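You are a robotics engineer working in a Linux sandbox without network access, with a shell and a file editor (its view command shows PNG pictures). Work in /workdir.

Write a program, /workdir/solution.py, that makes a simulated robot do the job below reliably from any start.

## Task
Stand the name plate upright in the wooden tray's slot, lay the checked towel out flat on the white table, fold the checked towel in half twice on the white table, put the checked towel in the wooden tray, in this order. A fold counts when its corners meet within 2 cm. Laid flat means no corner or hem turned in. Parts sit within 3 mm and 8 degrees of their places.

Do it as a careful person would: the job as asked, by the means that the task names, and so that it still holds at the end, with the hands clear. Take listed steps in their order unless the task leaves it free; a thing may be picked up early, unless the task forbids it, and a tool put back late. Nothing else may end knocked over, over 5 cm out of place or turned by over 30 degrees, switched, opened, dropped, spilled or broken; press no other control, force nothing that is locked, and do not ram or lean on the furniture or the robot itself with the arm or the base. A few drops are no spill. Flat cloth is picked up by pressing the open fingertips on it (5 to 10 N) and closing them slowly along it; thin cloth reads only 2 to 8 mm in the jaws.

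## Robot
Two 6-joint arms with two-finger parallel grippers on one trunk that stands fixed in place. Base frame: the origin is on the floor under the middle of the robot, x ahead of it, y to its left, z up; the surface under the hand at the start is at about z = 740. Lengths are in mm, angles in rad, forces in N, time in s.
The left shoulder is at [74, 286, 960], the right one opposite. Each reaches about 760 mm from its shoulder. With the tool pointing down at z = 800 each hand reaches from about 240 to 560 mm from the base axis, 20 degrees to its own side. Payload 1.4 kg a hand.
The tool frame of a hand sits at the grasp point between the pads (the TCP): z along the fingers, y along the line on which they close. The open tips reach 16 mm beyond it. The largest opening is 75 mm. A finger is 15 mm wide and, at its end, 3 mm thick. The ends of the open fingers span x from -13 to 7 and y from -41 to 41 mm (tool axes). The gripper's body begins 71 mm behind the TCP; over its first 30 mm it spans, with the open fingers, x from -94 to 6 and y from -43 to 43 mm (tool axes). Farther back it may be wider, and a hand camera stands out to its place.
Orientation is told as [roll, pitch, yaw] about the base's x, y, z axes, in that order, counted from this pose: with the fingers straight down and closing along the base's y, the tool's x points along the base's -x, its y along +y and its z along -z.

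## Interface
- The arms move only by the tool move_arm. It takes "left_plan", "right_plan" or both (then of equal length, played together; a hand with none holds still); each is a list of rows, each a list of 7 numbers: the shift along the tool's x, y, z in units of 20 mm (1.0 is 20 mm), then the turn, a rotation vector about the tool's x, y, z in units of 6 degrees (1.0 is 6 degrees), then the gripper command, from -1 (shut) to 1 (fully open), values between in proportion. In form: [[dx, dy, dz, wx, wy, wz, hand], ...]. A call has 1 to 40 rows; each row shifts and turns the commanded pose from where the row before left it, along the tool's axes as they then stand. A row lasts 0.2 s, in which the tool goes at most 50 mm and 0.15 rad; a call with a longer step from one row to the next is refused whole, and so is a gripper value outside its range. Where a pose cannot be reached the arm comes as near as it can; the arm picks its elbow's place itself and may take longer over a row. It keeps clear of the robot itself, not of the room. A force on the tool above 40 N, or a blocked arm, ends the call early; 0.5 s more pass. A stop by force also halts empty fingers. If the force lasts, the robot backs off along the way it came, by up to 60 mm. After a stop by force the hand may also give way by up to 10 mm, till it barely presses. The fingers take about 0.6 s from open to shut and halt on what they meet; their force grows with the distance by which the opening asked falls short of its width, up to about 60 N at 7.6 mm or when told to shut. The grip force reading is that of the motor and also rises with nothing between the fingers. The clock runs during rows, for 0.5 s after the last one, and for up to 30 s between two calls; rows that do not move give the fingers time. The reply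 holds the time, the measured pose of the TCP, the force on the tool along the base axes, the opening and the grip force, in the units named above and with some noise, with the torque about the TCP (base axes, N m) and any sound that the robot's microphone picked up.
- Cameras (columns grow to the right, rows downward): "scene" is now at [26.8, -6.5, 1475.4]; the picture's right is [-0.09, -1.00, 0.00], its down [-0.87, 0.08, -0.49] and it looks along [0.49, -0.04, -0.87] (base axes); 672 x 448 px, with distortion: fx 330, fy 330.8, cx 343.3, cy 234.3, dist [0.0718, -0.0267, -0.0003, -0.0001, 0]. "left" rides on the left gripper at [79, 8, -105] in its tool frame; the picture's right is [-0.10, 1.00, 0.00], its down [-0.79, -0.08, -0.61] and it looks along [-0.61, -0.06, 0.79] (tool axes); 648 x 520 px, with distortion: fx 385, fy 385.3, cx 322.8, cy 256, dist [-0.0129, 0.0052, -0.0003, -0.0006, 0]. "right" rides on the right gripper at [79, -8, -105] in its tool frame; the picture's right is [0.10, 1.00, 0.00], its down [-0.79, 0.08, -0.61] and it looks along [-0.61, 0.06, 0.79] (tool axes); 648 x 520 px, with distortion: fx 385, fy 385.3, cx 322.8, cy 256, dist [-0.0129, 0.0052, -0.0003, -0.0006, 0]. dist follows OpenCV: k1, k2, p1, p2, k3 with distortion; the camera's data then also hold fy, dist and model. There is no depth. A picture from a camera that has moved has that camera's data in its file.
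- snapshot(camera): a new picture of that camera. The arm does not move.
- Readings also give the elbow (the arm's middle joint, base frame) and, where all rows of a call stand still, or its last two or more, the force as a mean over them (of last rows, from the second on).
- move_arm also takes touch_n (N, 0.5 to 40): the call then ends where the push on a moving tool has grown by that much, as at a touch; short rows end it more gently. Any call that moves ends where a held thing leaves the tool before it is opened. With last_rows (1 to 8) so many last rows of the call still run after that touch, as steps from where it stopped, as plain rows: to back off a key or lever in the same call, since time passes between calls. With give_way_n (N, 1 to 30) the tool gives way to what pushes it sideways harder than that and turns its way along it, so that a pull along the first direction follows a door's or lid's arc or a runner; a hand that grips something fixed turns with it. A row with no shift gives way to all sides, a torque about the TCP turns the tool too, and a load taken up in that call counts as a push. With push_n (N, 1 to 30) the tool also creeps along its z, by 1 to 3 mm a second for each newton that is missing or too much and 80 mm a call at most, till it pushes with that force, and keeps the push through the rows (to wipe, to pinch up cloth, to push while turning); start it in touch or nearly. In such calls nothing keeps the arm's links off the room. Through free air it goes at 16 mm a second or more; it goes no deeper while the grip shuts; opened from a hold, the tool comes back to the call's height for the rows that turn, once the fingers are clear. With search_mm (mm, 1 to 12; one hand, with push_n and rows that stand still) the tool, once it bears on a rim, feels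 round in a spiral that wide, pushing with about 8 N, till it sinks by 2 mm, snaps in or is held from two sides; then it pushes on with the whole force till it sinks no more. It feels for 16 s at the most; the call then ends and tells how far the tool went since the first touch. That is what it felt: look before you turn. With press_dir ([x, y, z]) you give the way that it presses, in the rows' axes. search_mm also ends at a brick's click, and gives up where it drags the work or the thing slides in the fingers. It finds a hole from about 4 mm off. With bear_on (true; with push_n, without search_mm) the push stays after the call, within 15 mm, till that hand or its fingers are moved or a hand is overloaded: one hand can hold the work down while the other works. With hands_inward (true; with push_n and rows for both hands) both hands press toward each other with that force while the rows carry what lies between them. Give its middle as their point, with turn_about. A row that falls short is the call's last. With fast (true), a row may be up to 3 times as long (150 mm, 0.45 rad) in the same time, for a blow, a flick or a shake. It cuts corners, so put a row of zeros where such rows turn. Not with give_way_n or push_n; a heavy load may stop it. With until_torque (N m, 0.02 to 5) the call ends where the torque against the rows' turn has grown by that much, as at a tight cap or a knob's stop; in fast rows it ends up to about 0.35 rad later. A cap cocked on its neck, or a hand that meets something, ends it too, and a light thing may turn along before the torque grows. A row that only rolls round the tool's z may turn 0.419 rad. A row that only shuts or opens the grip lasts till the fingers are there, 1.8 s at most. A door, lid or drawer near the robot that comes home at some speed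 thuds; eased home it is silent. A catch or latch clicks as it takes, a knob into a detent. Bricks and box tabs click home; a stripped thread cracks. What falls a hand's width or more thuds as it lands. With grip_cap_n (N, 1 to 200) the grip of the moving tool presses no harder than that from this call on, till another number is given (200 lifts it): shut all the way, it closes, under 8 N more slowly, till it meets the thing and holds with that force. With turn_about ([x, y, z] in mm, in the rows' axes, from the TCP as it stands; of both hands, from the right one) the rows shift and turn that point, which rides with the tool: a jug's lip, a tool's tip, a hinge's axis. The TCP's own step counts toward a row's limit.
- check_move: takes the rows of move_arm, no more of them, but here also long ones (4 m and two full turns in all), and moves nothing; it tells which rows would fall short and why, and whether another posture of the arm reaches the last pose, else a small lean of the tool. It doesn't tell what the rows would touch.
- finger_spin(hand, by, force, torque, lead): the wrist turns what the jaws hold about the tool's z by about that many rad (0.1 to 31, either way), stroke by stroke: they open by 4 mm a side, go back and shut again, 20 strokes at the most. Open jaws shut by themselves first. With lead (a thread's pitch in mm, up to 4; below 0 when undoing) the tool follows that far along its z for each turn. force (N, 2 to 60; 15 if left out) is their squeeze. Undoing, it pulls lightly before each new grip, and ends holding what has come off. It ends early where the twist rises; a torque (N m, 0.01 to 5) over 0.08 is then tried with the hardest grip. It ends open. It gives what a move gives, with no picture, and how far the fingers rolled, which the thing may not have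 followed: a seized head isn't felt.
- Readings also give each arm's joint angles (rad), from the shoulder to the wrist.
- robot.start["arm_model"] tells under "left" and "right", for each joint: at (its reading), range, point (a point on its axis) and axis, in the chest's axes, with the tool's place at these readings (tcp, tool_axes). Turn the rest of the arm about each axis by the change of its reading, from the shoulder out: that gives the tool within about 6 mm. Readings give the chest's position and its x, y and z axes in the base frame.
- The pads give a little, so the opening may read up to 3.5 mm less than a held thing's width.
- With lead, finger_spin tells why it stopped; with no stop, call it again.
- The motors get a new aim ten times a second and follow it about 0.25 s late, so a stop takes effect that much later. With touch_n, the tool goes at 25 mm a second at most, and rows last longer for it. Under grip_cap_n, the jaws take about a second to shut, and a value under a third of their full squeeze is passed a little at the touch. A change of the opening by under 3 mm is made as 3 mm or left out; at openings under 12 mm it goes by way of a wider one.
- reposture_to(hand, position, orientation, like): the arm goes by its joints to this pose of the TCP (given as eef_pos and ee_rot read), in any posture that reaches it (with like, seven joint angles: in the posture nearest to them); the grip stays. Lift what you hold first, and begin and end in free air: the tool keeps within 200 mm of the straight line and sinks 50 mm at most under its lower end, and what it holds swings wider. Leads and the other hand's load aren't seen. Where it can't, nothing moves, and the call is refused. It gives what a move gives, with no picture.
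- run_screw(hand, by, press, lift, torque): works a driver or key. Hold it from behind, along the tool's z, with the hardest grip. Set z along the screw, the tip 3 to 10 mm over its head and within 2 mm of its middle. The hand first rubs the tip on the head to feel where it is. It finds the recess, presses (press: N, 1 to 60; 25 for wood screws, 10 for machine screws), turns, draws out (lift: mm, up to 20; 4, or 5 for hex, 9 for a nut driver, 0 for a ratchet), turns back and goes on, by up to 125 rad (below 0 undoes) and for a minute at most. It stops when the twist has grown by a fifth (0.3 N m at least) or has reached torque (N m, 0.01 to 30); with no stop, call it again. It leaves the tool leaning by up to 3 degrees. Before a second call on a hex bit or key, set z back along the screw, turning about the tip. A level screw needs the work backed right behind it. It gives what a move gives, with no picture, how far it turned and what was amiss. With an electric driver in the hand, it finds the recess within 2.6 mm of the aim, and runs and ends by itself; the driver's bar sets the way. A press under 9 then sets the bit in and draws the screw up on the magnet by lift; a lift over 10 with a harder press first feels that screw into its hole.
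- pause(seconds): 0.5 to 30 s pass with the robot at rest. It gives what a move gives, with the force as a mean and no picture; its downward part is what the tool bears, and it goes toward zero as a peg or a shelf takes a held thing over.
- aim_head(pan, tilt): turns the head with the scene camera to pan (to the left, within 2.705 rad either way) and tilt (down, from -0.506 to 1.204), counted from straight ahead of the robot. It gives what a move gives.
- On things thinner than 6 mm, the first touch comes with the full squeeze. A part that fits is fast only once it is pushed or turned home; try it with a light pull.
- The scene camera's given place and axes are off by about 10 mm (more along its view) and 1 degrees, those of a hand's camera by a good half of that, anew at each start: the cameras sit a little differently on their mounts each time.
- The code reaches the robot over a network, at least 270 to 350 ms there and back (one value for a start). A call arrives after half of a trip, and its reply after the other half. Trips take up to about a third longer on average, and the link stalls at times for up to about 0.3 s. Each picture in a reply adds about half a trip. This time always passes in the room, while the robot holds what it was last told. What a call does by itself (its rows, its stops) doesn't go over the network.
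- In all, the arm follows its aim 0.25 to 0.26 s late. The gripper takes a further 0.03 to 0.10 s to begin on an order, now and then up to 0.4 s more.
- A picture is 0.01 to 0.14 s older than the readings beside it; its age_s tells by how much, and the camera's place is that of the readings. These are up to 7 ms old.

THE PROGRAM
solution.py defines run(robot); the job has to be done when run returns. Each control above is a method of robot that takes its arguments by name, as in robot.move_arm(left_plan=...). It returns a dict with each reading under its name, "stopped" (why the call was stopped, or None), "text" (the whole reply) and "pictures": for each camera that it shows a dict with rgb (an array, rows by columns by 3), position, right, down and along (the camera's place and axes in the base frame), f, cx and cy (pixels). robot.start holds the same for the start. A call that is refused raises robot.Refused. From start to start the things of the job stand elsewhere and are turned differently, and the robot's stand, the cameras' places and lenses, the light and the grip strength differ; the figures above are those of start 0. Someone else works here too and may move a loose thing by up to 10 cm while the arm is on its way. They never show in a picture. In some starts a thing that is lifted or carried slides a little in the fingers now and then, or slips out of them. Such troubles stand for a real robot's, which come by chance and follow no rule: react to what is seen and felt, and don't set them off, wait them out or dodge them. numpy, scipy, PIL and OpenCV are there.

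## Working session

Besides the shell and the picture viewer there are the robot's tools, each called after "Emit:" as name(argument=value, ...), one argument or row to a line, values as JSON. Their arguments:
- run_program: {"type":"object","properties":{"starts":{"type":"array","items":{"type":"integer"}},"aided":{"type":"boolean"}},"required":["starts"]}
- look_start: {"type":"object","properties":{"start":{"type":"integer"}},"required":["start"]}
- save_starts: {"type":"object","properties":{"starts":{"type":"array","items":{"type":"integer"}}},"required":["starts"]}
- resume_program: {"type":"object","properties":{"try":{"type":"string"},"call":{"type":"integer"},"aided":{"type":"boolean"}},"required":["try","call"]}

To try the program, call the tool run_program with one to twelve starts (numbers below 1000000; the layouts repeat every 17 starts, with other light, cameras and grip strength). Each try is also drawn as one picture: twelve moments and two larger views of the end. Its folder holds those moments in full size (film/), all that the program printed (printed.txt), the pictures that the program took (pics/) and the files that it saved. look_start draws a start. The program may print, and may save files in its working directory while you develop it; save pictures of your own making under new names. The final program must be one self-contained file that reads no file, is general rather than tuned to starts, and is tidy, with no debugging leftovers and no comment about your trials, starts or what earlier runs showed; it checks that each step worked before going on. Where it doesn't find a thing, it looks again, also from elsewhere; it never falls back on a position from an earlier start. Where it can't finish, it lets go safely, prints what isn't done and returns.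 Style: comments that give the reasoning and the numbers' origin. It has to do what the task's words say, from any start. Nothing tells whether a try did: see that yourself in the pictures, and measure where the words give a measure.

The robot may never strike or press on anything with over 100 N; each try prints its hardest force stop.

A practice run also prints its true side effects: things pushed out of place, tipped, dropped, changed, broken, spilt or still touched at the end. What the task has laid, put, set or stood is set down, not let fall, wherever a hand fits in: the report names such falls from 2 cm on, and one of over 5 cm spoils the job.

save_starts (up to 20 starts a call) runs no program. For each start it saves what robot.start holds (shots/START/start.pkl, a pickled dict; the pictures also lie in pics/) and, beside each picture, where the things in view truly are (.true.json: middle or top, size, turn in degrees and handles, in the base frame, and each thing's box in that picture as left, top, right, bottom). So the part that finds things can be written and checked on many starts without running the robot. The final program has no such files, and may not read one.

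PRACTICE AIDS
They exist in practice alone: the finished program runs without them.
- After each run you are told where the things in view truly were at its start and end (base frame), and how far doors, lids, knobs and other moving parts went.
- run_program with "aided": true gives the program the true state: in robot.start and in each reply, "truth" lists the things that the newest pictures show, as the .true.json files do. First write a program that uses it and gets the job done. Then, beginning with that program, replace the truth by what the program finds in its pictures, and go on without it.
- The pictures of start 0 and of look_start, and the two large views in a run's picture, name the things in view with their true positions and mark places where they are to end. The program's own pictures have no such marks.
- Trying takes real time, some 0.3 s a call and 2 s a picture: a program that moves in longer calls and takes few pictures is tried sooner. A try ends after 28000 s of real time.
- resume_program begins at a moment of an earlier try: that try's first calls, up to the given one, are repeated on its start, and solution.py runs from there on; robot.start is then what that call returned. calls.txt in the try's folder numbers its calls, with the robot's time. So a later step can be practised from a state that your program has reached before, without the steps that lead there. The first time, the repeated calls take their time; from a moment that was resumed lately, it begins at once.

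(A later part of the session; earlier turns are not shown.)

```bash
cd /workdir && ls && wc -l src/*.py && cat src/a_core.py
```

```text
__pycache__
core0.py
exp.py
exp_plate.py
expc.py
pics
runs
shots
solution.py
src
start0
tmp
tools
  377 src/a_core.py
  163 src/b_tray.py
  154 src/c_plate.py
  248 src/d_towel.py
   91 src/dev.py
  310 src/j_job.py
  254 src/k_cloth.py
  212 src/l_flat.py
   67 src/m_fold.py
 1876 total
from collections import namedtuple

import numpy as np
import cv2
from scipy import ndimage, optimize
from scipy.spatial.transform import Rotation

HANDS = ("left", "right")
SIDE = {"left": 1.0, "right": -1.0}
OTHER = {"left": "right", "right": "left"}
UP = np.array([0.0, 0.0, 1.0])
TABLE_Z = 740.0                       # given height of the work surface
TIP = 16.0                            # the fingertips reach this far beyond the TCP
OPEN_MM = 75.0
DOWN = np.diag([-1.0, 1.0, -1.0])     # tool axes at roll = pitch = yaw = 0
HAND_HULL = np.array([(x, y, z) for y in (-50, 50) for x, z in ((-94, -71), (6, -71), (50, -90), (100, -100))])  # body, camera


class Trouble(Exception):
    """A step cannot be done."""


# ---------------------------------------------------------------- geometry

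def vec(*v):
    return np.array(v, float)


def norm(v):
    return float(np.linalg.norm(v))


def unit(v):
    return np.asarray(v, float) / max(norm(v), 1e-9)


def at_height(p, z):
    return vec(p[0], p[1], z)


def heading(v):
    return float(np.arctan2(v[1], v[0]))


def along(angle):
    return vec(np.cos(angle), np.sin(angle), 0.0)


def wrap(angle, period=2 * np.pi):
    return (angle + period / 2) % period - period / 2


def rot(v):
    return Rotation.from_rotvec(v).as_matrix()


def rotvec(R):
    return Rotation.from_matrix(R).as_rotvec()


def tool_down(yaw, lean=0.0, roll=0.0):
    """Fingers down with the hand camera looking toward yaw; lean swings the fingertips
    that way (about the closing line), roll swings them to the left of it."""
    cy, sy, cl, sl, cr, sr = np.cos(yaw), np.sin(yaw), np.cos(lean), np.sin(lean), np.cos(roll), np.sin(roll)
    return (np.array([[cy, -sy, 0], [sy, cy, 0], [0, 0, 1]]) @ np.array([[cl, 0, -sl], [0, 1, 0], [sl, 0, cl]])
            @ np.array([[1, 0, 0], [0, cr, -sr], [0, sr, cr]]) @ DOWN)


# ---------------------------------------------------------------- arm kinematics

class Arm:
    """Closed-form kinematics; the lengths and limits are taken from the robot's arm_model.
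    Joints here: azimuth, shoulder, elbow, wrist pitch, wrist side tilt, roll."""

    def __init__(self, model, chest):
        point, axis = np.array(model["point"]) + chest, np.array(model["axis"])
        at, limits = np.array(model["at"]), np.array(model["range"])
        self.base = at_height(point[0], point[1][2])
        self.offset = norm(point[1] - self.base)
        self.upper, self.fore = norm(point[3] - point[1]), norm(point[4] - point[3])
        self.crank = at[1] + at[3] - np.arccos((point[4] - point[3])[2] / self.fore)
        wrist = point[6] + axis[6] * ((point[5] - point[6]) @ axis[6])
        self.link = norm(wrist - point[4])
        self.tcp = np.array(model["tool_axes"]) @ (np.array(model["tcp"]) + chest - wrist)
        self.limits = np.array([[-2.5, 2.5], limits[1], limits[3], limits[4],
                                limits[5] - np.pi / 2, limits[6]])
        self.error = np.zeros(6)
        self.floor = lambda points: TABLE_Z          # how high the things under these points are

    def points(self, q):
        """Shoulder, elbow, wrist pitch joint and wrist centre."""
        out = along(q[0])
        pts = [self.base + self.offset * out]
        for length, a in ((self.upper, q[1]), (self.fore, q[1] + q[2] - self.crank),
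                          (self.link, q[1] + q[2] + q[3])):
            pts.append(pts[-1] + length * (out * np.sin(a) + UP * np.cos(a)))
        return pts

    def pose(self, q):
        R = self.axes(q[0], q[1] + q[2] + q[3], q[4], q[5])
        return self.points(q)[3] + R @ self.tcp, R

    @staticmethod
    def axes(azimuth, pitch, side, roll):
        return rot(UP * azimuth) @ Rotation.from_euler("YXZ", [pitch, side, roll]).as_matrix()

    def angles(self, p, R):
        """The inverse of axes."""
        azimuth = heading(p - R @ self.tcp - self.base)
        c, s = np.cos(azimuth), np.sin(azimuth)
        M = np.array([[c, s, 0], [-s, c, 0], [0, 0, 1]]) @ R
        return vec(azimuth, np.arctan2(M[0, 2], M[2, 2]) % (2 * np.pi),
                   -np.arcsin(np.clip(M[1, 2], -1, 1)), np.arctan2(M[1, 0], M[1, 1]))

    def true(self, p, R, sign=1.0):
        """Where the hand is when it reads (p, R): each joint's reading is off by a steady angle."""
        q = self.joints(p, R)
        return (p, R) if q is None else self.pose(q + sign * self.error)

    def read(self, p, R):
        return self.true(p, R, -1.0)

    def joints(self, p, R):
        """The elbow-up solution, or None beyond the arm's length."""
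        w = p - R @ self.tcp - self.base
        azimuth, pitch, side, roll = self.angles(p, R)
        r = np.hypot(w[0], w[1]) - self.offset - self.link * np.sin(pitch)
        z = w[2] - self.link * np.cos(pitch)
        bend = (r * r + z * z - self.upper ** 2 - self.fore ** 2) / (2 * self.upper * self.fore)
        if abs(bend) >= 1:
            return None
        bend = np.arccos(bend)
        shoulder = np.arctan2(r, z) - np.arctan2(self.fore * np.sin(bend), self.upper + self.fore * np.cos(bend))
        elbow = bend + self.crank
        return vec(azimuth, shoulder, elbow, pitch - shoulder - elbow, side, roll)

    def margin(self, p, R):
        """Rad left to the nearest joint limit; a nearly straight elbow counts as one."""
        q = self.joints(p, R)
        if q is None:
            return -1.0
        q = q - self.error
        return float(min((q - self.limits[:, 0]).min(), (self.limits[:, 1] - q).min(),
                         q[2] - self.crank - 0.3))

    def fits(self, p, R, margin=0.1):
        hull = p + HAND_HULL @ R.T
        return (hull[:, 2] - self.floor(hull)).min() > 12 and self.margin(p, R) > margin

    def reach(self, tip, yaw, lean=0.0, on_table=False, yaw_cost=1.0):
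        """The pose with the fingertips at tip that is nearest to the wished yaw and lean.
        On the table both tips must be level, and beyond 38 degrees of lean the camera would touch."""
        leans = np.arange(-10, 39, 4) if on_table else np.arange(-10, 91, 8)
        rolls = [0] if on_table else np.arange(-60, 61, 10)
        grid = np.radians([(t, l, r) for t in np.arange(-90, 91, 10) for l in leans for r in rolls])
        grid = np.vstack([[0, lean, 0], grid])
        cost = (yaw_cost * grid[:, 0]) ** 2 + (grid[:, 1] - lean) ** 2 + 1.5 * grid[:, 2] ** 2
        for turn, tilt, roll in grid[np.argsort(cost, kind="stable")]:
            R = tool_down(yaw + turn, tilt, roll)
            p = tip - TIP * R[:, 2]
            if self.fits(p, R) and (not on_table or self.margin(p + 60 * UP, R) > 0.05):
                return p, R
        return None

    def hold(self, tip, yaw, lean=0.0):
        """The same for a hand that carries cloth. It gains reach by swinging its fingers away from the
        robot, if possible about the base's y, which doesn't twist a hem held between both hands."""
        outward = heading(tip - self.base)
        grid = np.array([(tilt, share * outward, turn) for tilt in np.radians(np.arange(-35, 100, 5))
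                         for share in (0, 0.35, 0.7, 1) for turn in np.radians(np.arange(-180, 180, 15))])
        cost = 0.3 * (grid[:, 0] - lean) ** 2 + 2 * (grid[:, 1] * np.sin(grid[:, 0])) ** 2 + grid[:, 2] ** 2
        for tilt, way, turn in grid[np.argsort(cost, kind="stable")]:
            R = rot(tilt * along(way - np.pi / 2)) @ tool_down(yaw + turn)
            p = tip - TIP * R[:, 2]
            if self.fits(p, R, 0.12):
                return p, R
        return None


# ---------------------------------------------------------------- cameras

class View:
    """A picture with the pinhole model of its camera (R: right, down, along as columns)."""

    def __init__(self, picture, camera="scene"):
        self.camera, self.tool, self.opening = camera, None, OPEN_MM
        self.rgb = np.ascontiguousarray(picture["rgb"][:, :, :3]).astype(np.uint8)
        self.K = np.array([[picture["f"], 0, picture["cx"]],
                           [0, picture.get("fy", picture["f"]), picture["cy"]], [0, 0, 1.0]])
        self.dist = np.array(picture.get("dist", np.zeros(5)), float)
        axes = np.array([picture["right"], picture["down"], picture["along"]], float).T
        self.R = Rotation.from_matrix(axes).as_matrix()
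        self.p = np.array(picture["position"], float)
        self.given = self.p, self.R

    def hues(self, blur=0.8):
        """log(R/G) and log(G/B): shadows hardly change these."""
        f = cv2.GaussianBlur(self.rgb.astype(np.float32), (0, 0), blur) + 4
        return np.log(f[..., 0] / f[..., 1]), np.log(f[..., 1] / f[..., 2])

    def hidden(self):
        """The pixels that a hand camera's own fingers and gripper cover, with a margin."""
        mask = np.zeros(self.rgb.shape[:2], np.uint8)
        if self.tool is not None:
            p, R = self.tool
            for side in (-1, 1):
                finger = [(x, side * (self.opening / 2 + y), z) for x, y, z in
                          ((7, 0, 16), (7, 3, 16), (-13, 0, 16), (7, 27, -50), (-50, 0, -60), (7, 0, -75), (7, 20, -75))]
                cv2.fillConvexPoly(mask, cv2.convexHull(self.project(p + finger @ R.T).astype(np.int32)), 1)
            mask[int(self.project(p + R @ vec(6, 0, -64))[1]):] = 1
        return cv2.dilate(mask, np.ones((13, 13), np.uint8)) > 0

    def inside(self, pixels, margin=0):
        rows, columns = self.rgb.shape[:2]
        return ((pixels >= margin) & (pixels <= vec(columns - 1, rows - 1) - margin)).all(-1)

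    def project(self, points):
        points = np.asarray(points, float)
        c = (points - self.p) @ self.R
        depth = np.maximum(c[..., 2], 1e-3)
        x, y = c[..., 0] / depth, c[..., 1] / depth
        r2 = np.minimum(x * x + y * y, 2.2)       # the lens polynomial holds only within the picture
        k1, k2, p1, p2, k3 = self.dist[:5]
        gain = 1 + r2 * (k1 + r2 * (k2 + r2 * k3))
        u = x * gain + 2 * p1 * x * y + p2 * (r2 + 2 * x * x)
        v = y * gain + p1 * (r2 + 2 * y * y) + 2 * p2 * x * y
        return np.stack([self.K[0, 0] * u + self.K[0, 2], self.K[1, 1] * v + self.K[1, 2]], -1)

    def rays(self, pixels):
        pixels = np.asarray(pixels, float)
        flat = cv2.undistortPoints(pixels.reshape(-1, 1, 2), self.K, self.dist).reshape(-1, 2)
        d = np.c_[flat, np.ones(len(flat))] @ self.R.T
        return (d / np.linalg.norm(d, axis=1, keepdims=True)).reshape(pixels.shape[:-1] + (3,))

    def on_level(self, pixels, z):
        d = self.rays(pixels)
        return self.p + d * ((z - self.p[2]) / np.minimum(d[..., 2], -1e-3))[..., None]


# ---------------------------------------------------------------- motion

ROW_MM, ROW_RAD = 20.0, np.radians(6.0)      # the units of a move_arm row


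class Body:
    """Moves the arms to poses in the base frame. Rows are relative, so the commanded pose
    (aim) is kept here; it differs from the measured one when a hand presses on something."""

    def __init__(self, robot):
        self.robot, self.now = robot, robot.start
        chest = np.array(self.now["chest position"], float)
        self.arm = {h: Arm(robot.start["arm_model"][h], chest) for h in HANDS}
        self.grip = {h: 1.0 for h in HANDS}
        self.told = {h: self.reading(h) for h in HANDS}
        self.mount = {camera: np.zeros(6) for camera in ("scene",) + HANDS}    # shift and turn, camera axes
        self.seat = {}                                                         # hand cameras, tool axes
        for hand in HANDS:
            view, (p, R) = View(robot.start["pictures"][hand]), self.reading(hand)
            self.seat[hand] = R.T @ (view.p - p), R.T @ view.R

    def reading(self, hand):
        R = Rotation.from_euler("xyz", self.now[hand + "_ee_rot"]).as_matrix() @ DOWN
        return np.array(self.now[hand + "_eef_pos"], float), R

    def pose(self, hand):
        return self.arm[hand].true(*self.reading(hand))

    def aim(self, hand):
        return self.arm[hand].true(*self.told[hand])

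    def tip(self, hand):
        p, R = self.pose(hand)
        return p + TIP * R[:, 2]

    def width(self, hand):
        return float(self.now[hand + "_grip_width"])

    def look(self, camera):
        view = View(self.robot.snapshot(camera=camera)["pictures"][camera], camera)
        if camera in HANDS:
            view.opening = self.width(camera)
        return self.correct(view)

    def correct(self, view):
        """Puts the view's camera where it truly is; a hand's view also gets the tool's pose."""
        p, R = view.given
        if view.camera in HANDS:
            shift, turn = self.seat[view.camera]
            view.tool = self.arm[view.camera].true(p - R @ turn.T @ shift, R @ turn.T)
            p, R = view.tool[0] + view.tool[1] @ shift, view.tool[1] @ turn
        mount = self.mount[view.camera]
        view.p, view.R = p + R @ mount[:3], R @ rot(mount[3:])
        return view

    def play(self, paths, **options):
        """paths: for each hand a list of (position, axes, grip), one for each row."""
        count = max(len(path) for path in paths.values())
        paths = {h: [(*self.arm[h].read(p, R), grip) for p, R, grip in path] for h, path in paths.items()}
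        plans, last = {h: [] for h in paths}, dict(self.told)
        for k in range(count):
            ends = {h: path[min(k, len(path) - 1)] for h, path in paths.items()}
            parts = max(max(norm(p - last[h][0]) / 49, norm(rotvec(last[h][1].T @ R)) / 0.148)
                        for h, (p, R, _) in ends.items())       # a row goes 50 mm and 0.15 rad at the most
            parts /= 3 if options.get("fast") else 1
            for hand, (*end, grip) in ends.items():
                for p, R in self.route(hand, last[hand], end, int(parts) + 1, False):
                    p0, R0 = last[hand]
                    row = np.r_[R0.T @ (p - p0) / ROW_MM, rotvec(R0.T @ R) / ROW_RAD, np.clip(grip, -1, 1)]
                    plans[hand].append([float(x) for x in row])
                    last[hand] = p, R
        for first in range(0, max(map(len, plans.values())), 40):
            part = {hand + "_plan": rows[first:first + 40] for hand, rows in plans.items()}
            self.now = self.robot.move_arm(**part, **options)
            for hand in plans:
                self.grip[hand] = part[hand + "_plan"][-1][6]
            if self.now["stopped"]:
                break
        stopped = self.now["stopped"]
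        for hand, path in paths.items():
            p, R = self.reading(hand)
            astray = norm(p - path[-1][0]) > 35 or norm(rotvec(R.T @ path[-1][1])) > 0.12
            self.told[hand] = (p, R) if self.now["stopped"] or astray else path[-1][:2]
            stopped = stopped or (astray and "fell short")
        return stopped

    def route(self, hand, start, goal, count, by_joints):
        """count poses from start to goal, on a straight line or evenly in the joints."""
        arm = self.arm[hand]
        steps = np.arange(1, count + 1) / count
        if by_joints:
            q0, q1 = arm.joints(*start), arm.joints(*goal)
            if q0 is not None and q1 is not None:
                return [arm.pose(q0 + s * (q1 - q0)) for s in steps]
        turn = rotvec(start[1].T @ goal[1])
        return [(start[0] + s * (goal[0] - start[0]), start[1] @ rot(s * turn)) for s in steps]

    def move(self, goals, step=40.0, by_joints=False, grip=None, rest=0, **options):
        """goals: for each hand a pose or a list of poses, passed together, at step mm a row."""
        goals = {h: g if isinstance(g, list) else [g] for h, g in goals.items()}
        last = {h: self.aim(h) for h in goals}
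        paths = {h: [] for h in goals}
        for k in range(max(len(g) for g in goals.values())):
            ends = {h: g[min(k, len(g) - 1)] for h, g in goals.items()}
            count = 1
            while True:
                legs = {h: self.route(h, last[h], ends[h], count, by_joints) for h in goals}
                over = max(max(norm(b[0] - a[0]) / step, norm(rotvec(a[1].T @ b[1])) / 0.14)
                           for h, leg in legs.items() for a, b in zip([last[h]] + leg, leg))
                if over <= 1.0:
                    break
                count = max(count + 1, int(count * over))
            for h, leg in legs.items():
                paths[h] += [(p, R, self.grip[h] if grip is None else grip) for p, R in leg]
            last = ends
        return self.play({h: path + path[-1:] * rest for h, path in paths.items()}, **options)

    def approach(self, hand, goal, back, distances):
        """Nears goal by way of these distances along back. Friction leaves the hand a few mm off its aim,
        by a lag that changes little while no joint turns back; each step makes up for most of the lag read."""
        self.move({hand: (goal[0] + distances[0] * back, goal[1])}, step=6, rest=1)
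        for before, distance in zip(distances, distances[1:]):
            (p, R), (aim, axes) = self.pose(hand), self.aim(hand)
            lag = goal[0] + before * back - p
            self.move({hand: (aim + 0.75 * lag + (distance - before) * back, goal[1] @ R.T @ axes)}, step=6, rest=1)

    def jaws(self, hands, grip, rows=4, rest=2, **options):
        """Brings the fingers to grip over that many rows while the arms stand still."""
        paths = {}
        for hand in hands:
            values = list(np.linspace(self.grip[hand], grip, rows + 1)[1:]) + [grip] * rest
            paths[hand] = [(*self.aim(hand), g) for g in values]
        return self.play(paths, **options)


def opening(mm):
    """The gripper command for that opening."""
    return 2.0 * mm / OPEN_MM - 1.0
```

```bash
cd /workdir && cat src/k_cloth.py
```

```text
# ---------------------------------------------------------------- handling cloth

PINCH_MM = 44.0          # narrower jaws raise too low a pleat to hold
INSET = 44.0             # along a corner's bisector: both fingertips are then well on the cloth
HEM_GRIP = vec(14, 32)   # from the side and from the held hem: the sides then hang straight
LOW_Z = TABLE_Z + 15     # fingertips at the end of a lay-down
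STRIP_Z = TABLE_Z + 45   # down to here the strip of cloth beyond the fingers hangs free
MIN_SPAN = 250.0         # the grippers' bodies, turned to each other, need this much

# Where to pinch, the heading along which the jaws are to close, and the heading toward the towel's middle.
Spot = namedtuple("Spot", "point closing inward")


class Lost(Exception):
    """The towel isn't in the hand, or not where it was seen: look again."""


class OutOfReach(Lost):
    """No pose of the hand gets to that spot."""


def both(angle):
    """A direction for the left hand and its mirror image for the right one."""
    return {hand: SIDE[hand] * np.radians(angle) for hand in HANDS}


def yaw_of(R):
    return heading(R[:, 1]) - np.pi / 2


def shifted(spot, shift):
    return spot._replace(point=spot.point + shift)


def by_hand(spots):
    return dict(zip(HANDS, sorted(spots, key=lambda spot: -spot.point[1])))


def glide(start, end, high, low):
    """The way of a lay-down. It sinks at 45 degrees and then levels out, so that the hand outruns the cloth it pays out."""
    return [np.r_[start + s * (end - start), low + (high - low) * (1 - s) ** 1.4] for s in np.linspace(0, 1, 8)]


class ClothHands:
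    """Pinches, stretches and lays down. The towel is stiff and keeps its creases, so each hand turns with
    the cloth it holds, and cloth is always laid down trailing: that draws it flat."""

    def __init__(self, station):
        self.station, self.body = station, station.body
        self.holds = {}          # hand: the direction toward the towel's middle, counted from the hand's yaw
        for arm in self.body.arm.values():
            arm.floor = self.floor

    def floor(self, points):
        """The height of the table, the tray, the name plate or the robot's stand, with some room round them."""
        stand = (points[..., 0] < 170) & (np.abs(points[..., 1]) < 420)
        points = into(self.station.tray, points)
        tray, plate = (np.abs(points) < TRAY_HALF + 25).all(-1), (np.abs(points - (BOX_X, 0)) < (55, 75)).all(-1)
        return np.select([stand, plate, tray], [895, RIM_Z + 35, RIM_Z], TABLE_Z)

    def look(self):
        return self.station.look_at_table(self.holds)

    def room(self, half=TOWEL[0] / 2 + 40):
        """The table's near and far x, and the y nearest to the robot's that has that much free table on both sides."""
        (near, right), (far, left) = self.station.table
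        rim = out_of(self.station.tray, TRAY_HALF * SQUARE)[:, 1]
        right, left = (right, rim.min()) if self.station.near == "left" else (rim.max(), left)
        spare = min(half, (left - right) / 2)
        return near, far, float(np.clip(0, right + spare, left - spare))

    def nearer_hand(self, point):
        return "left" if point[1] > 0 else "right"

    def pinch_pose(self, hand, spot):
        """Of the two yaws that close the jaws that way, the one whose camera looks at the cloth, if the wrist allows."""
        arm = self.body.arm[hand]
        azimuth = heading(spot.point - arm.base[:2])
        wish = azimuth + np.clip(wrap(spot.inward - azimuth), -0.3, 0.3)
        yaw = wish + wrap(spot.closing + np.pi / 2 - wish, np.pi)
        pose = arm.reach(at_height(spot.point, TABLE_Z), yaw, on_table=True, yaw_cost=2.0)
        if pose is None:
            print("unreachable", hand, spot.point)
            raise OutOfReach
        return pose

    def hover(self, poses, height, grip):
        self.body.move({h: (p + height * UP, R) for h, (p, R) in poses.items()}, by_joints=True, grip=grip)

    def peer(self, spots, height):
        """Each hand's own view of its spot from that height; backing off keeps the spot between the fingers."""
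        poses = {}
        for hand, spot in spots.items():
            p, R = self.pinch_pose(hand, spot)
            p, arm = p + height * UP, self.body.arm[hand]
            back = p - 0.6 * (height - 30) * along(yaw_of(R))
            poses[hand] = (back, R) if arm.fits(back, R, 0.05) else (p, R) if arm.fits(p, R, 0.03) else (
                arm.reach(at_height(spot.point, TABLE_Z + height), yaw_of(R)))
            if poses[hand] is None:
                raise OutOfReach
        self.hover(poses, 0, 1.0)
        return {hand: Top(self.body.look(hand), self.station.table, self.station.tray) for hand in spots}

    def match(self, spots, top):
        """The scene camera is off by up to 20 mm, half the pattern's period. So each hand looks for the
        towel's outline from high up, and then for the checks round its spot. Returns the shifts and the close views."""
        shifts = dict.fromkeys(spots, vec(0, 0))
        for height, radius, reach in ((150, 240, 36), (30, 70, 14)):
            views = self.peer({h: shifted(spot, shifts[h]) for h, spot in spots.items()}, height)
            for hand, close in views.items():
                shifts[hand], likeness = top.offset(close, spots[hand].point, shifts[hand], radius, reach)
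                if likeness < 0.76:
                    raise Lost
        return shifts, views

    def take(self, spots, top):
        shifts = self.match(spots, top)[0]
        self.pinch({hand: shifted(spot, shifts[hand]) for hand, spot in spots.items()})

    def press_depth(self, hand, p):
        """The arm is the softer the farther it reaches."""
        return PRESS + 0.06 * max(norm((p - self.body.arm[hand].base)[:2]) - 420, -60)

    def level(self, hands):
        """Half a degree of roll puts all the load on one fingertip, which then only drags the cloth. The
        torque (0.15 N m or more) tells which one, so each hand rolls till it turns round."""
        body, sides = self.body, dict.fromkeys(hands, 0)
        for _ in range(5):
            goals = {}
            for hand, before in list(sides.items()):
                p, R = body.aim(hand)
                axis = unit(np.cross(UP, R[:, 1]))
                torque = axis @ body.now[hand + "_moment"]
                print("   level", hand[0], "%.2f" % torque)
                sides[hand] = side = np.sign(torque) * (abs(torque) > 0.08)
                if side:
                    axes = rot(np.radians(0.45 if side == -before else 0.9) * side * axis) @ R
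                    goals[hand] = p + TIP * (R - axes)[:, 2], axes
                if side in (0, -before):
                    del sides[hand]
            if goals:
                body.move(goals, rest=int(bool(sides)))
            if not sides:
                return

    def pinch(self, spots):
        """Presses the open fingertips on the cloth and closes them along it."""
        body = self.body
        poses = {hand: self.pinch_pose(hand, spot) for hand, spot in spots.items()}
        self.hover(poses, np.clip(min(body.tip(hand)[2] for hand in spots) - TABLE_Z - 8, 22, 55), opening(PINCH_MM))
        if body.move({h: [(p + 12 * UP, R), (p - self.press_depth(h, p) * UP, R)] for h, (p, R) in poses.items()},
                     step=9, rest=1) == "fell short":
            raise OutOfReach
        self.level(poses)
        felt = {h: (np.degrees(body.pose(h)[1][2, 1]), body.pose(h)[1][:, 0] @ body.now[h + "_moment"], body.tip(h)[2] - TABLE_Z, body.now[h + "_wrist_force"][2]) for h in poses}
        if body.jaws(poses, -1.0, rows=5):
            body.jaws(poses, -1.0, rows=2)          # a pleat that gives way can end the call early
        body.move({h: (p + 16 * UP, R) for h, (p, R) in poses.items()}, step=14)
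        for hand, (p, R) in poses.items():
            dev_pinch(body, hand, poses[hand], felt[hand])
            if body.width(hand) > 0.5:
                self.holds[hand] = spots[hand].inward - yaw_of(R)
        if any(hand not in self.holds for hand in spots):
            raise Lost

    def carry(self, ways, inward, step=30):
        """Takes the fingertips along these ways, each hand turned so that its cloth points inward."""
        goals = {}
        for hand, way in ways.items():
            goals[hand] = [self.body.arm[hand].hold(tip, inward[hand] - self.holds[hand]) for tip in way]
            if any(pose is None for pose in goals[hand]):
                print("no hold", hand, way)
                raise Lost
        stopped = self.body.move(goals, step=step, by_joints=True)
        if stopped: print("STOP", stopped, {h: self.body.tip(h).round() for h in ways}, self.body.now["text"].split("\n")[0][:150])
        if stopped or any(self.body.width(hand) < 0.3 for hand in ways):
            raise Lost

    def carry_pair(self, way, span, inward, step=25):
        self.carry({h: [middle + vec(0, SIDE[h] * span / 2, 0) for middle in way] for h in HANDS}, inward, step)

    def stretch(self, middle, most, inward):
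        """Lifts the towel and moves the hands apart till it holds them back; returns that span."""
        body = self.body
        span = max(min(norm(body.tip("left") - body.tip("right")) - 15, most), MIN_SPAN)
        while True:
            self.carry_pair([middle], span, inward, step=30)
            lag = sum(SIDE[h] * (body.aim(h)[0] - body.pose(h)[0])[1] for h in HANDS)
            if lag > 12 or span >= most:
                print("  span %.0f lag %.0f" % (span, lag))
                return max(span - max(lag - 6, 0), MIN_SPAN)
            span = min(span + 22, most)

    def release(self, slides, level=TABLE_Z, press=1.0):
        """The fingertips open while they press on the table: that spreads the pleat again. Sliding
        meanwhile, they spread it to that side only."""
        body, lands, strokes, ups = self.body, {}, {}, {}
        for hand, slide in slides.items():
            p, R = body.aim(hand)
            p, R = body.arm[hand].reach(at_height(p + TIP * R[:, 2] + slide, level), yaw_of(R),
                                        on_table=True, yaw_cost=2.0) or (p, R)
            down = p - press * (self.press_depth(hand, p) - 6) * UP
            lands[hand], ups[hand] = [(p - slide + 8 * UP, R), (down - slide, R)], (p + 60 * UP, R)
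            strokes[hand] = [(down - max(1 - s, 0) * slide, R, opening(min(s + 0.2, 1) * (PINCH_MM + 8)))
                             for s in np.linspace(0, 1.2, 7)]
            self.holds.pop(hand, None)
        body.move(lands, step=9)
        body.play(strokes)
        body.move(ups, step=15)

    def set_down(self, hands, onward=0.0):
        """Lets go of hems or corners. The strip beyond the fingers hangs along them, so they swing
        outward first: it then lands pointing outward instead of being tucked under."""
        body, goals, slides = self.body, {}, {}
        for hand in hands:
            p, R = body.aim(hand)
            out = along(yaw_of(R) - np.copysign(np.pi / 2, np.sin(self.holds[hand])))
            tips = p + TIP * R[:, 2], at_height(p + TIP * R[:, 2] + onward * out, LOW_Z)
            slides[hand] = 32 * out
            for tilt in np.radians((35, 25, 15)):
                axes = rot(tilt * np.cross(out, UP)) @ tool_down(yaw_of(R))
                poses = [(tip - TIP * axes[:, 2], axes) for tip in tips]
                if hand not in goals and all(body.arm[hand].fits(*pose) for pose in poses):
                    goals[hand] = poses
        if goals:
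            body.move(goals, step=20, by_joints=True)
        self.release(slides)

    def put_down(self):
        """Lowers whatever the hands still hold to the table and lets go; empty hands rise clear of it."""
        body = self.body
        self.holds = {h: angle for h, angle in self.holds.items() if body.width(h) > 0.3}
        near, _, y = self.room()
        high = [h for h in self.holds if body.tip(h)[2] > STRIP_Z + 15]
        if high:
            tips = {h: vec(max(near + 100, 380), y + SIDE[h] * 150, STRIP_Z) for h in high}
            body.move({h: body.arm[h].hold(tip, -SIDE[h] * np.pi / 4) for h, tip in tips.items()}, step=25, by_joints=True)
        if self.holds:
            self.set_down(list(self.holds))
        low = {h: body.pose(h) for h in HANDS if body.tip(h)[2] < STRIP_Z}
        if low:
            self.hover(low, 50, 1.0)

    def fold_along(self, sheet, v, way, end):
        """Both hands lift the towel by the line v mm from its hem 0-1 and lay it down, going away from
        the robot (way = 1) or toward it, with that line at x = end. The part that leads ends underneath."""
        frames = sheet.frames(vec((HEM_GRIP[0], v), (TOWEL[0] - HEM_GRIP[0], v)))
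        self.take(by_hand(Spot(frame[:2], frame[2] + np.pi / 2, frame[2] + turn) for frame, turn in zip(frames, (0, np.pi))), sheet.top)
        y, hanging = self.room()[2], max(v, TOWEL[1] - v)
        span = self.stretch(vec(450, y, TABLE_Z + hanging + 25), TOWEL[0] - 16, both(-90))
        self.carry_pair(glide(vec(end - way * (hanging + 55), y), vec(end, y), TABLE_Z + hanging + 10, LOW_Z), span, both(-90))
        self.release(dict.fromkeys(HANDS, vec(way * PINCH_MM / 2, 0, 0)))
```

```bash
cd /workdir && cat src/l_flat.py src/m_fold.py
```

```text
# ---------------------------------------------------------------- step 2: laying the towel flat

def corner_spot(frame, inset=INSET):
    inward = frame[2] + np.pi / 4
    return Spot(frame[:2] + inset * along(inward)[:2], inward, inward)


def end_spot(top, end):
    point = top.within(end, INSET)
    return Spot(point, heading(point - end), heading(point - end))


def clean_corners(sheets):
    return [corner for sheet in sheets for corner in sheet.corners if corner.flaw < CLEAN]


def hem_spot(sheet, k, inset):
    """The spot on the long hem that ends in corner k, that far from the corner."""
    x, y, yaw = sheet.frames(out_of(CORNERS[k], np.roll((inset, HEM_GRIP[1]), k))) + (0, 0, CORNERS[k][2])
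    return Spot(vec(x, y), yaw + np.pi / 2 * (1 - k % 2), yaw + np.pi / 4)


def hem_inset(sheet, k):
    """How far from corner k its long hem lies open; a flap that is turned in reaches as far again."""
    faults = sheet.faults()[::-1 if k in (1, 2) else 1, ::-1 if k > 1 else 1][:, :3].any(1)
    for count in range(len(faults) - 3):
        if not faults[count:count + 4].any():
            return HEM_GRIP[0] + (CHECK * count + 30 if count else 0)
    return TOWEL[0]


class Flattening(ClothHands):
    """Looks, does what helps most, and looks again. A long hem is named by its first corner, 0 or 2."""

    def run(self):
        losses, self.before = 0, np.inf          # the faults before the last pass
        for _ in range(24):
            top = self.look()
            sheets = top.sheets()
            dev_state(self.body, sheets)
            try:
                if losses > 1:
                    losses = 0
                    self.fetch(top)
                elif not sheets or len(sheets[0].members) < 36:
                    self.open_up(top, sheets)
                elif self.improve(sheets[0]):
                    return sheets[0]
                losses = 0
            except Lost as lost:
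                blame(lost)
                self.put_down()
                losses += 1 + isinstance(lost, OutOfReach)
        raise Trouble("the towel does not lie flat")

    def improve(self, sheet):
        """One step with a towel that is largely open; True if it lies flat already."""
        faults, before, self.before = sheet.faults(), self.before, np.inf
        flawed = [k for k in range(4) if sheet.corners[k].flaw > CLEAN]
        if faults.sum() <= 6:
            for k in sorted(set(flawed) | {sheet.white_corner()}):          # a white tip needs the close look anyway
                state = self.brush(sheet, k)
                if state == "tucked":
                    return self.turn_over(sheet, k - k % 2)
                if state == "brushed":
                    return self.hem_pass(sheet, k - k % 2, [HEM_GRIP[0]] * 2)
            if faults.sum() <= 1 + len(flawed) and sheet.slack() < 14:
                return True
        insets = [hem_inset(sheet, k) for k in range(4)]
        hem = min((0, 2), key=lambda k: insets[k] + insets[k + 1] + 0.05 * sheet.corners[k].frame[0])
        print("  insets", insets)
        sides = faults[[0, 1, -2, -1], 4 * hem:4 * hem + 8]
        if faults.sum() > 0.7 * before and not sides.any():
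            return self.turn_over(sheet, 2 - hem)
        if TOWEL[0] - insets[hem] - insets[hem + 1] < MIN_SPAN:
            return self.open_up(sheet.top, [sheet])
        self.hem_pass(sheet, hem, insets[hem:hem + 2])
        self.before = faults.sum()

    def fetch(self, top):
        """Draws the towel toward the middle of the free room by its nearest part."""
        if not top.cloth.any():
            return
        near, _, y = self.room()
        shift = vec(max(near + 150, 410), y) - top.inner(1).mean(0)
        spot = end_spot(top, top.end(lambda points: points @ unit(shift)))
        hand = self.nearer_hand(spot.point)
        spot = self.refine(hand, spot, top)
        self.pinch({hand: spot})
        self.carry({hand: [at_height(spot.point + shift, STRIP_Z)]}, {hand: spot.inward})
        self.set_down([hand])

    def refine(self, hand, spot, top):
        """The spot on a heap as the hand's own camera shows it: best of all, an open corner near it."""
        close = self.peer({hand: spot}, 70)[hand]
        corners = [c for c in clean_corners(close.sheets()) if norm(corner_spot(c.frame).point - spot.point) < 55]
        if corners:
            print("  corner", corner_spot(min(corners, key=lambda c: c.flaw).frame).point - spot.point)
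            return corner_spot(min(corners, key=lambda c: c.flaw).frame)
        shift, likeness = top.offset(close, spot.point, vec(0, 0), 70, 18)
        if likeness < 0.6:
            raise Lost
        return shifted(spot, shift)

    def open_up(self, top, sheets):
        """From a heap to a roughly spread towel. It hangs from one corner and is laid down toward that
        hand's side; the other hand takes the end that trails, which is a corner too."""
        hand, other = OTHER[self.station.near], self.station.near
        if not top.cloth.any():
            self.station.head_view(SIDE[hand] * 0.4)
            raise Lost
        base, middle, side = self.body.arm[hand].base[:2], top.inner(1).mean(0), SIDE[hand]
        spots = [corner_spot(corner.frame) for corner in clean_corners(sheets)] or [
            end_spot(top, top.end(lambda points: np.linalg.norm(points - middle, axis=1)))]
        self.pinch({hand: self.refine(hand, min(spots, key=lambda spot: norm(spot.point - base)), top)})
        x = max(self.room()[0] + 130, 400)
        way = glide(vec(x, -side * 40), vec(x, side * 460), TABLE_Z + 515, LOW_Z)[:5]
        self.carry({hand: [at_height(self.body.tip(hand), 900), way[0] + 15 * UP] + way[1:]}, both(-90))
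        for last in (False, True):
            top = self.look()
            dev_state(self.body, top.sheets())
            try:
                if not top.cloth.any():
                    raise Lost
                self.pinch({other: self.refine(other, end_spot(top, top.end(lambda points: -side * points[:, 1])), top)})
                return self.lay_diagonal()
            except Lost:
                if last or other in self.holds:
                    raise
                self.hover({other: self.body.pose(other)}, 50, 1.0)

    def lay_diagonal(self):
        """Held along its diagonal and laid down, the towel shows its other two corners as peaks.
        A long hem then runs from the upper peak to one of the hands, which need not let go."""
        near, far, y = self.room(norm(TOWEL) / 2 + 15)
        span = self.stretch(vec(430, y, 1030), 480, both(-90))
        self.carry_pair(glide(vec(min(far - 80, 650), y), vec(max(near + 45, 290), y), 1020, STRIP_Z), span, both(-90))
        top = self.look()
        dev_state(self.body, top.sheets())
        options = []
        for corner in clean_corners(top.sheets()[:1]):
            for axis, hand in enumerate(HANDS):
                run, off = np.roll(into(corner.frame, self.body.tip(hand)), axis)
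                if 335 < run < 450 and -25 < off < 90:
                    options.append((run, hand, corner.frame, axis))
        if not options:
            return self.set_down(HANDS)
        run, hand, frame, axis = max(options, key=lambda option: option[0])
        print("  keep", hand, run)
        self.set_down([OTHER[hand]])
        self.take({OTHER[hand]: Spot(out_of(frame, np.roll(HEM_GRIP, axis)), frame[2] + np.pi / 2 * (1 - axis), frame[2] + np.pi / 4)}, top)
        self.lay_hem(1, TOWEL[0] - 20)

    def hem_pass(self, sheet, hem, insets):
        """Lifts the towel by a long hem, so that whatever is turned in can fall open, and lays it down again."""
        spots = [hem_spot(sheet, hem + k, insets[k]) for k in range(2)]
        hands = by_hand(spots)
        overhang = (insets[0] - insets[1]) * (1 if hands["left"] is spots[0] else -1)
        self.take(hands, sheet.top)
        way = 1 if np.sin(hands["left"].inward - heading(hands["right"].point - hands["left"].point)) < 0 else -1
        self.lay_hem(way, TOWEL[0] - sum(insets) + 12, -overhang / 2)

    def lay_hem(self, way, most, aside=0.0):
        """Both hands hold a long hem and lay the towel down, going away from the robot (way = 1) or toward it."""
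        near, far, y = self.room()
        inward, y = both(-90 - 45 * way), y + aside
        span = self.stretch(vec(450, y, 1060), most, inward)
        end = max(near + 260, 525) if way > 0 else max(near + 95, 325)
        start = end - 330 if way > 0 else min(far - 60, 700)
        self.carry_pair(glide(vec(start, y), vec(end, y), 1045, STRIP_Z), span, inward)
        self.set_down(HANDS, onward=13)

    def brush(self, sheet, k):
        """Looks closely at corner k. A small flap is too light to fall open, so the shut fingers stroke it
        outward and press it down. Returns "open", "brushed" or, if that didn't help, "tucked" (under)."""
        spot, body = corner_spot(sheet.corners[k].frame, 13), self.body
        hand = self.nearer_hand(spot.point - sheet.place(TOWEL / 2))
        shifts, views = self.match({hand: shifted(spot, 10 * along(spot.inward)[:2])}, sheet.top)
        if not sheet.nicked(k, views[hand], shifts[hand]):
            return "open"
        p, R = self.pinch_pose(hand, shifted(spot, shifts[hand]))
        inside = p + 65 * along(spot.inward)
        body.move({hand: (inside + 45 * UP, R)}, grip=-1.0, rest=1)
        body.move({hand: [(inside + 5 * UP, R), (p + 5 * UP, R), (p - 10 * UP, R), (p + 30 * UP, R)]}, step=9)
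        close = self.peer({hand: shifted(spot, shifts[hand] + 10 * along(spot.inward)[:2])}, 30)[hand]
        shift = sheet.top.offset(close, spot.point, shifts[hand], 70, 14)[0]
        return "tucked" if sheet.nicked(k, close, shift) else "brushed"

    def turn_over(self, sheet, hem):
        """What is tucked under stays so however the towel is laid down. A fold off the middle brings the
        underside of that hem into the open, 100 mm wide; a pass from there leaves the towel turned over."""
        near = self.room()[0]
        way = 1 if sheet.place(vec(TOWEL[0] / 2, hem * TOWEL[1] / 2))[0] > sheet.place(TOWEL / 2)[0] else -1
        print("  turn over", hem, way)
        self.fold_along(sheet, TOWEL[1] / 2 + 50 * (1 - hem), way, max(near + 225, 490) if way > 0 else max(near + 50, 310))
        top = self.look()
        reds = top.reds()
        sheets = top.sheets(reds[way * reds[:, 0] < (way * reds[:, 0]).min() + 70]) if len(reds) else []
        dev_state(self.body, sheets)
        if not sheets:
            raise Lost
        sheet = sheets[0]
        hem = min((0, 2), key=lambda k: np.abs(sheet.on_cloth[:, 1] - k * TOWEL[1] / 2).mean())
        insets = [hem_inset(sheet, hem + k) for k in range(2)]
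        for k in range(2):
            small = insets[k] < 100 and (sheet.corners[hem + k].flaw > CLEAN or hem + k == sheet.white_corner())
            if small and self.brush(sheet, hem + k) != "tucked":
                insets[k] = HEM_GRIP[0]
        if TOWEL[0] - sum(insets) >= MIN_SPAN:
            self.hem_pass(sheet, hem, insets)


# ---------------------------------------------------------------- steps 3 and 4: folding, and into the tray

FOLDED = {1: TOWEL * (1, 0.5), 2: TOWEL / 2}


class Folding(ClothHands):
    """A flap flipped over by its corners keeps the creases of the pinch. So each fold is made by lifting the
    towel by the fold line and laying it down trailing; the corners then miss by twice the pinch's error."""

    def run(self):
        folds = 0
        for _ in range(10):
            try:
                if folds == 0:
                    self.fold_along(Flattening(self.station).run(), TOWEL[1] / 2, -1, max(self.room()[0] + 60, 340))
                else:
                    top, frame = self.packet(FOLDED[folds])
                    if frame is None:
                        folds = 0
                        continue
                    if folds == 2:
                        return self.stow(top, frame)
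                    self.fold_across(top, frame)
                folds += 1
            except Lost as lost:
                blame(lost)
                self.put_down()
        raise Trouble("the towel is not folded")

    def packet(self, size):
        """The view and the frame, x along its length, of the folded towel; None for the frame if it isn't of that
        size. Corners that miss by 20 mm make it 10 mm wider across the fold."""
        top = self.look()
        sheets = top.sheets()
        if not sheets:
            return top, None
        frame, seen = sheets[0].outline()
        if seen[0] < seen[1]:
            frame, seen = frame + (0, 0, np.pi / 2), seen[::-1]
        dev_fold(self.body, frame, seen, sheets[0])
        return top, frame if (np.abs(seen - size) < 16).all() else None

    def fold_across(self, top, frame):
        """One hand takes both layers in the middle, and turns the fold toward the robot."""
        hand, ahead = self.nearer_hand(frame), wrap(frame[2] + np.pi / 2, np.pi)
        self.take({hand: Spot(frame[:2], frame[2], ahead)}, top)
        near, _, y = self.room(FOLDED[2][1] / 2 + 70)
        end, height = vec(max(near + 70, 345), y), TABLE_Z + FOLDED[2][0]
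        self.carry({hand: [at_height(frame, height + 30)]}, {hand: ahead}, step=20)
        way = glide(end + (FOLDED[2][0] + 55, 0), end, height + 10, LOW_Z)
        self.carry({hand: [at_height(frame, height + 30), way[0] + 15 * UP] + way}, both(-90), step=20)
        self.release({hand: vec(-PINCH_MM / 2, 0, 0)})

    def stow(self, top, frame):
        """The hand on the tray's side takes all four layers behind the second fold, and lays them into the tray."""
        hand, ahead, tray = self.station.near, wrap(frame[2], np.pi), self.station.tray
        behind = FOLDED[2][0] / 2 - 40
        self.take({hand: Spot(frame[:2] - behind * along(ahead)[:2], ahead, ahead)}, top)
        end, height = out_of(tray, (-behind + PINCH_MM / 2, 0)), TRAY_FLOOR + FOLDED[2][0] - 40
        way = glide(out_of(tray, (TRAY_HALF[0] - 35, 0)), end, height + 5, TRAY_FLOOR + 22)
        self.carry({hand: [at_height(self.body.tip(hand), height + 70)]}, {hand: ahead}, step=20)
        self.carry({hand: [way[0] + 65 * UP] + way}, {hand: tray[2]}, step=20)
        self.release({hand: -PINCH_MM / 2 * along(tray[2])}, TRAY_FLOOR + 6, 0.0)
        self.look()
        dev_fold(self.body, tray, vec(0, 0), None)
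```

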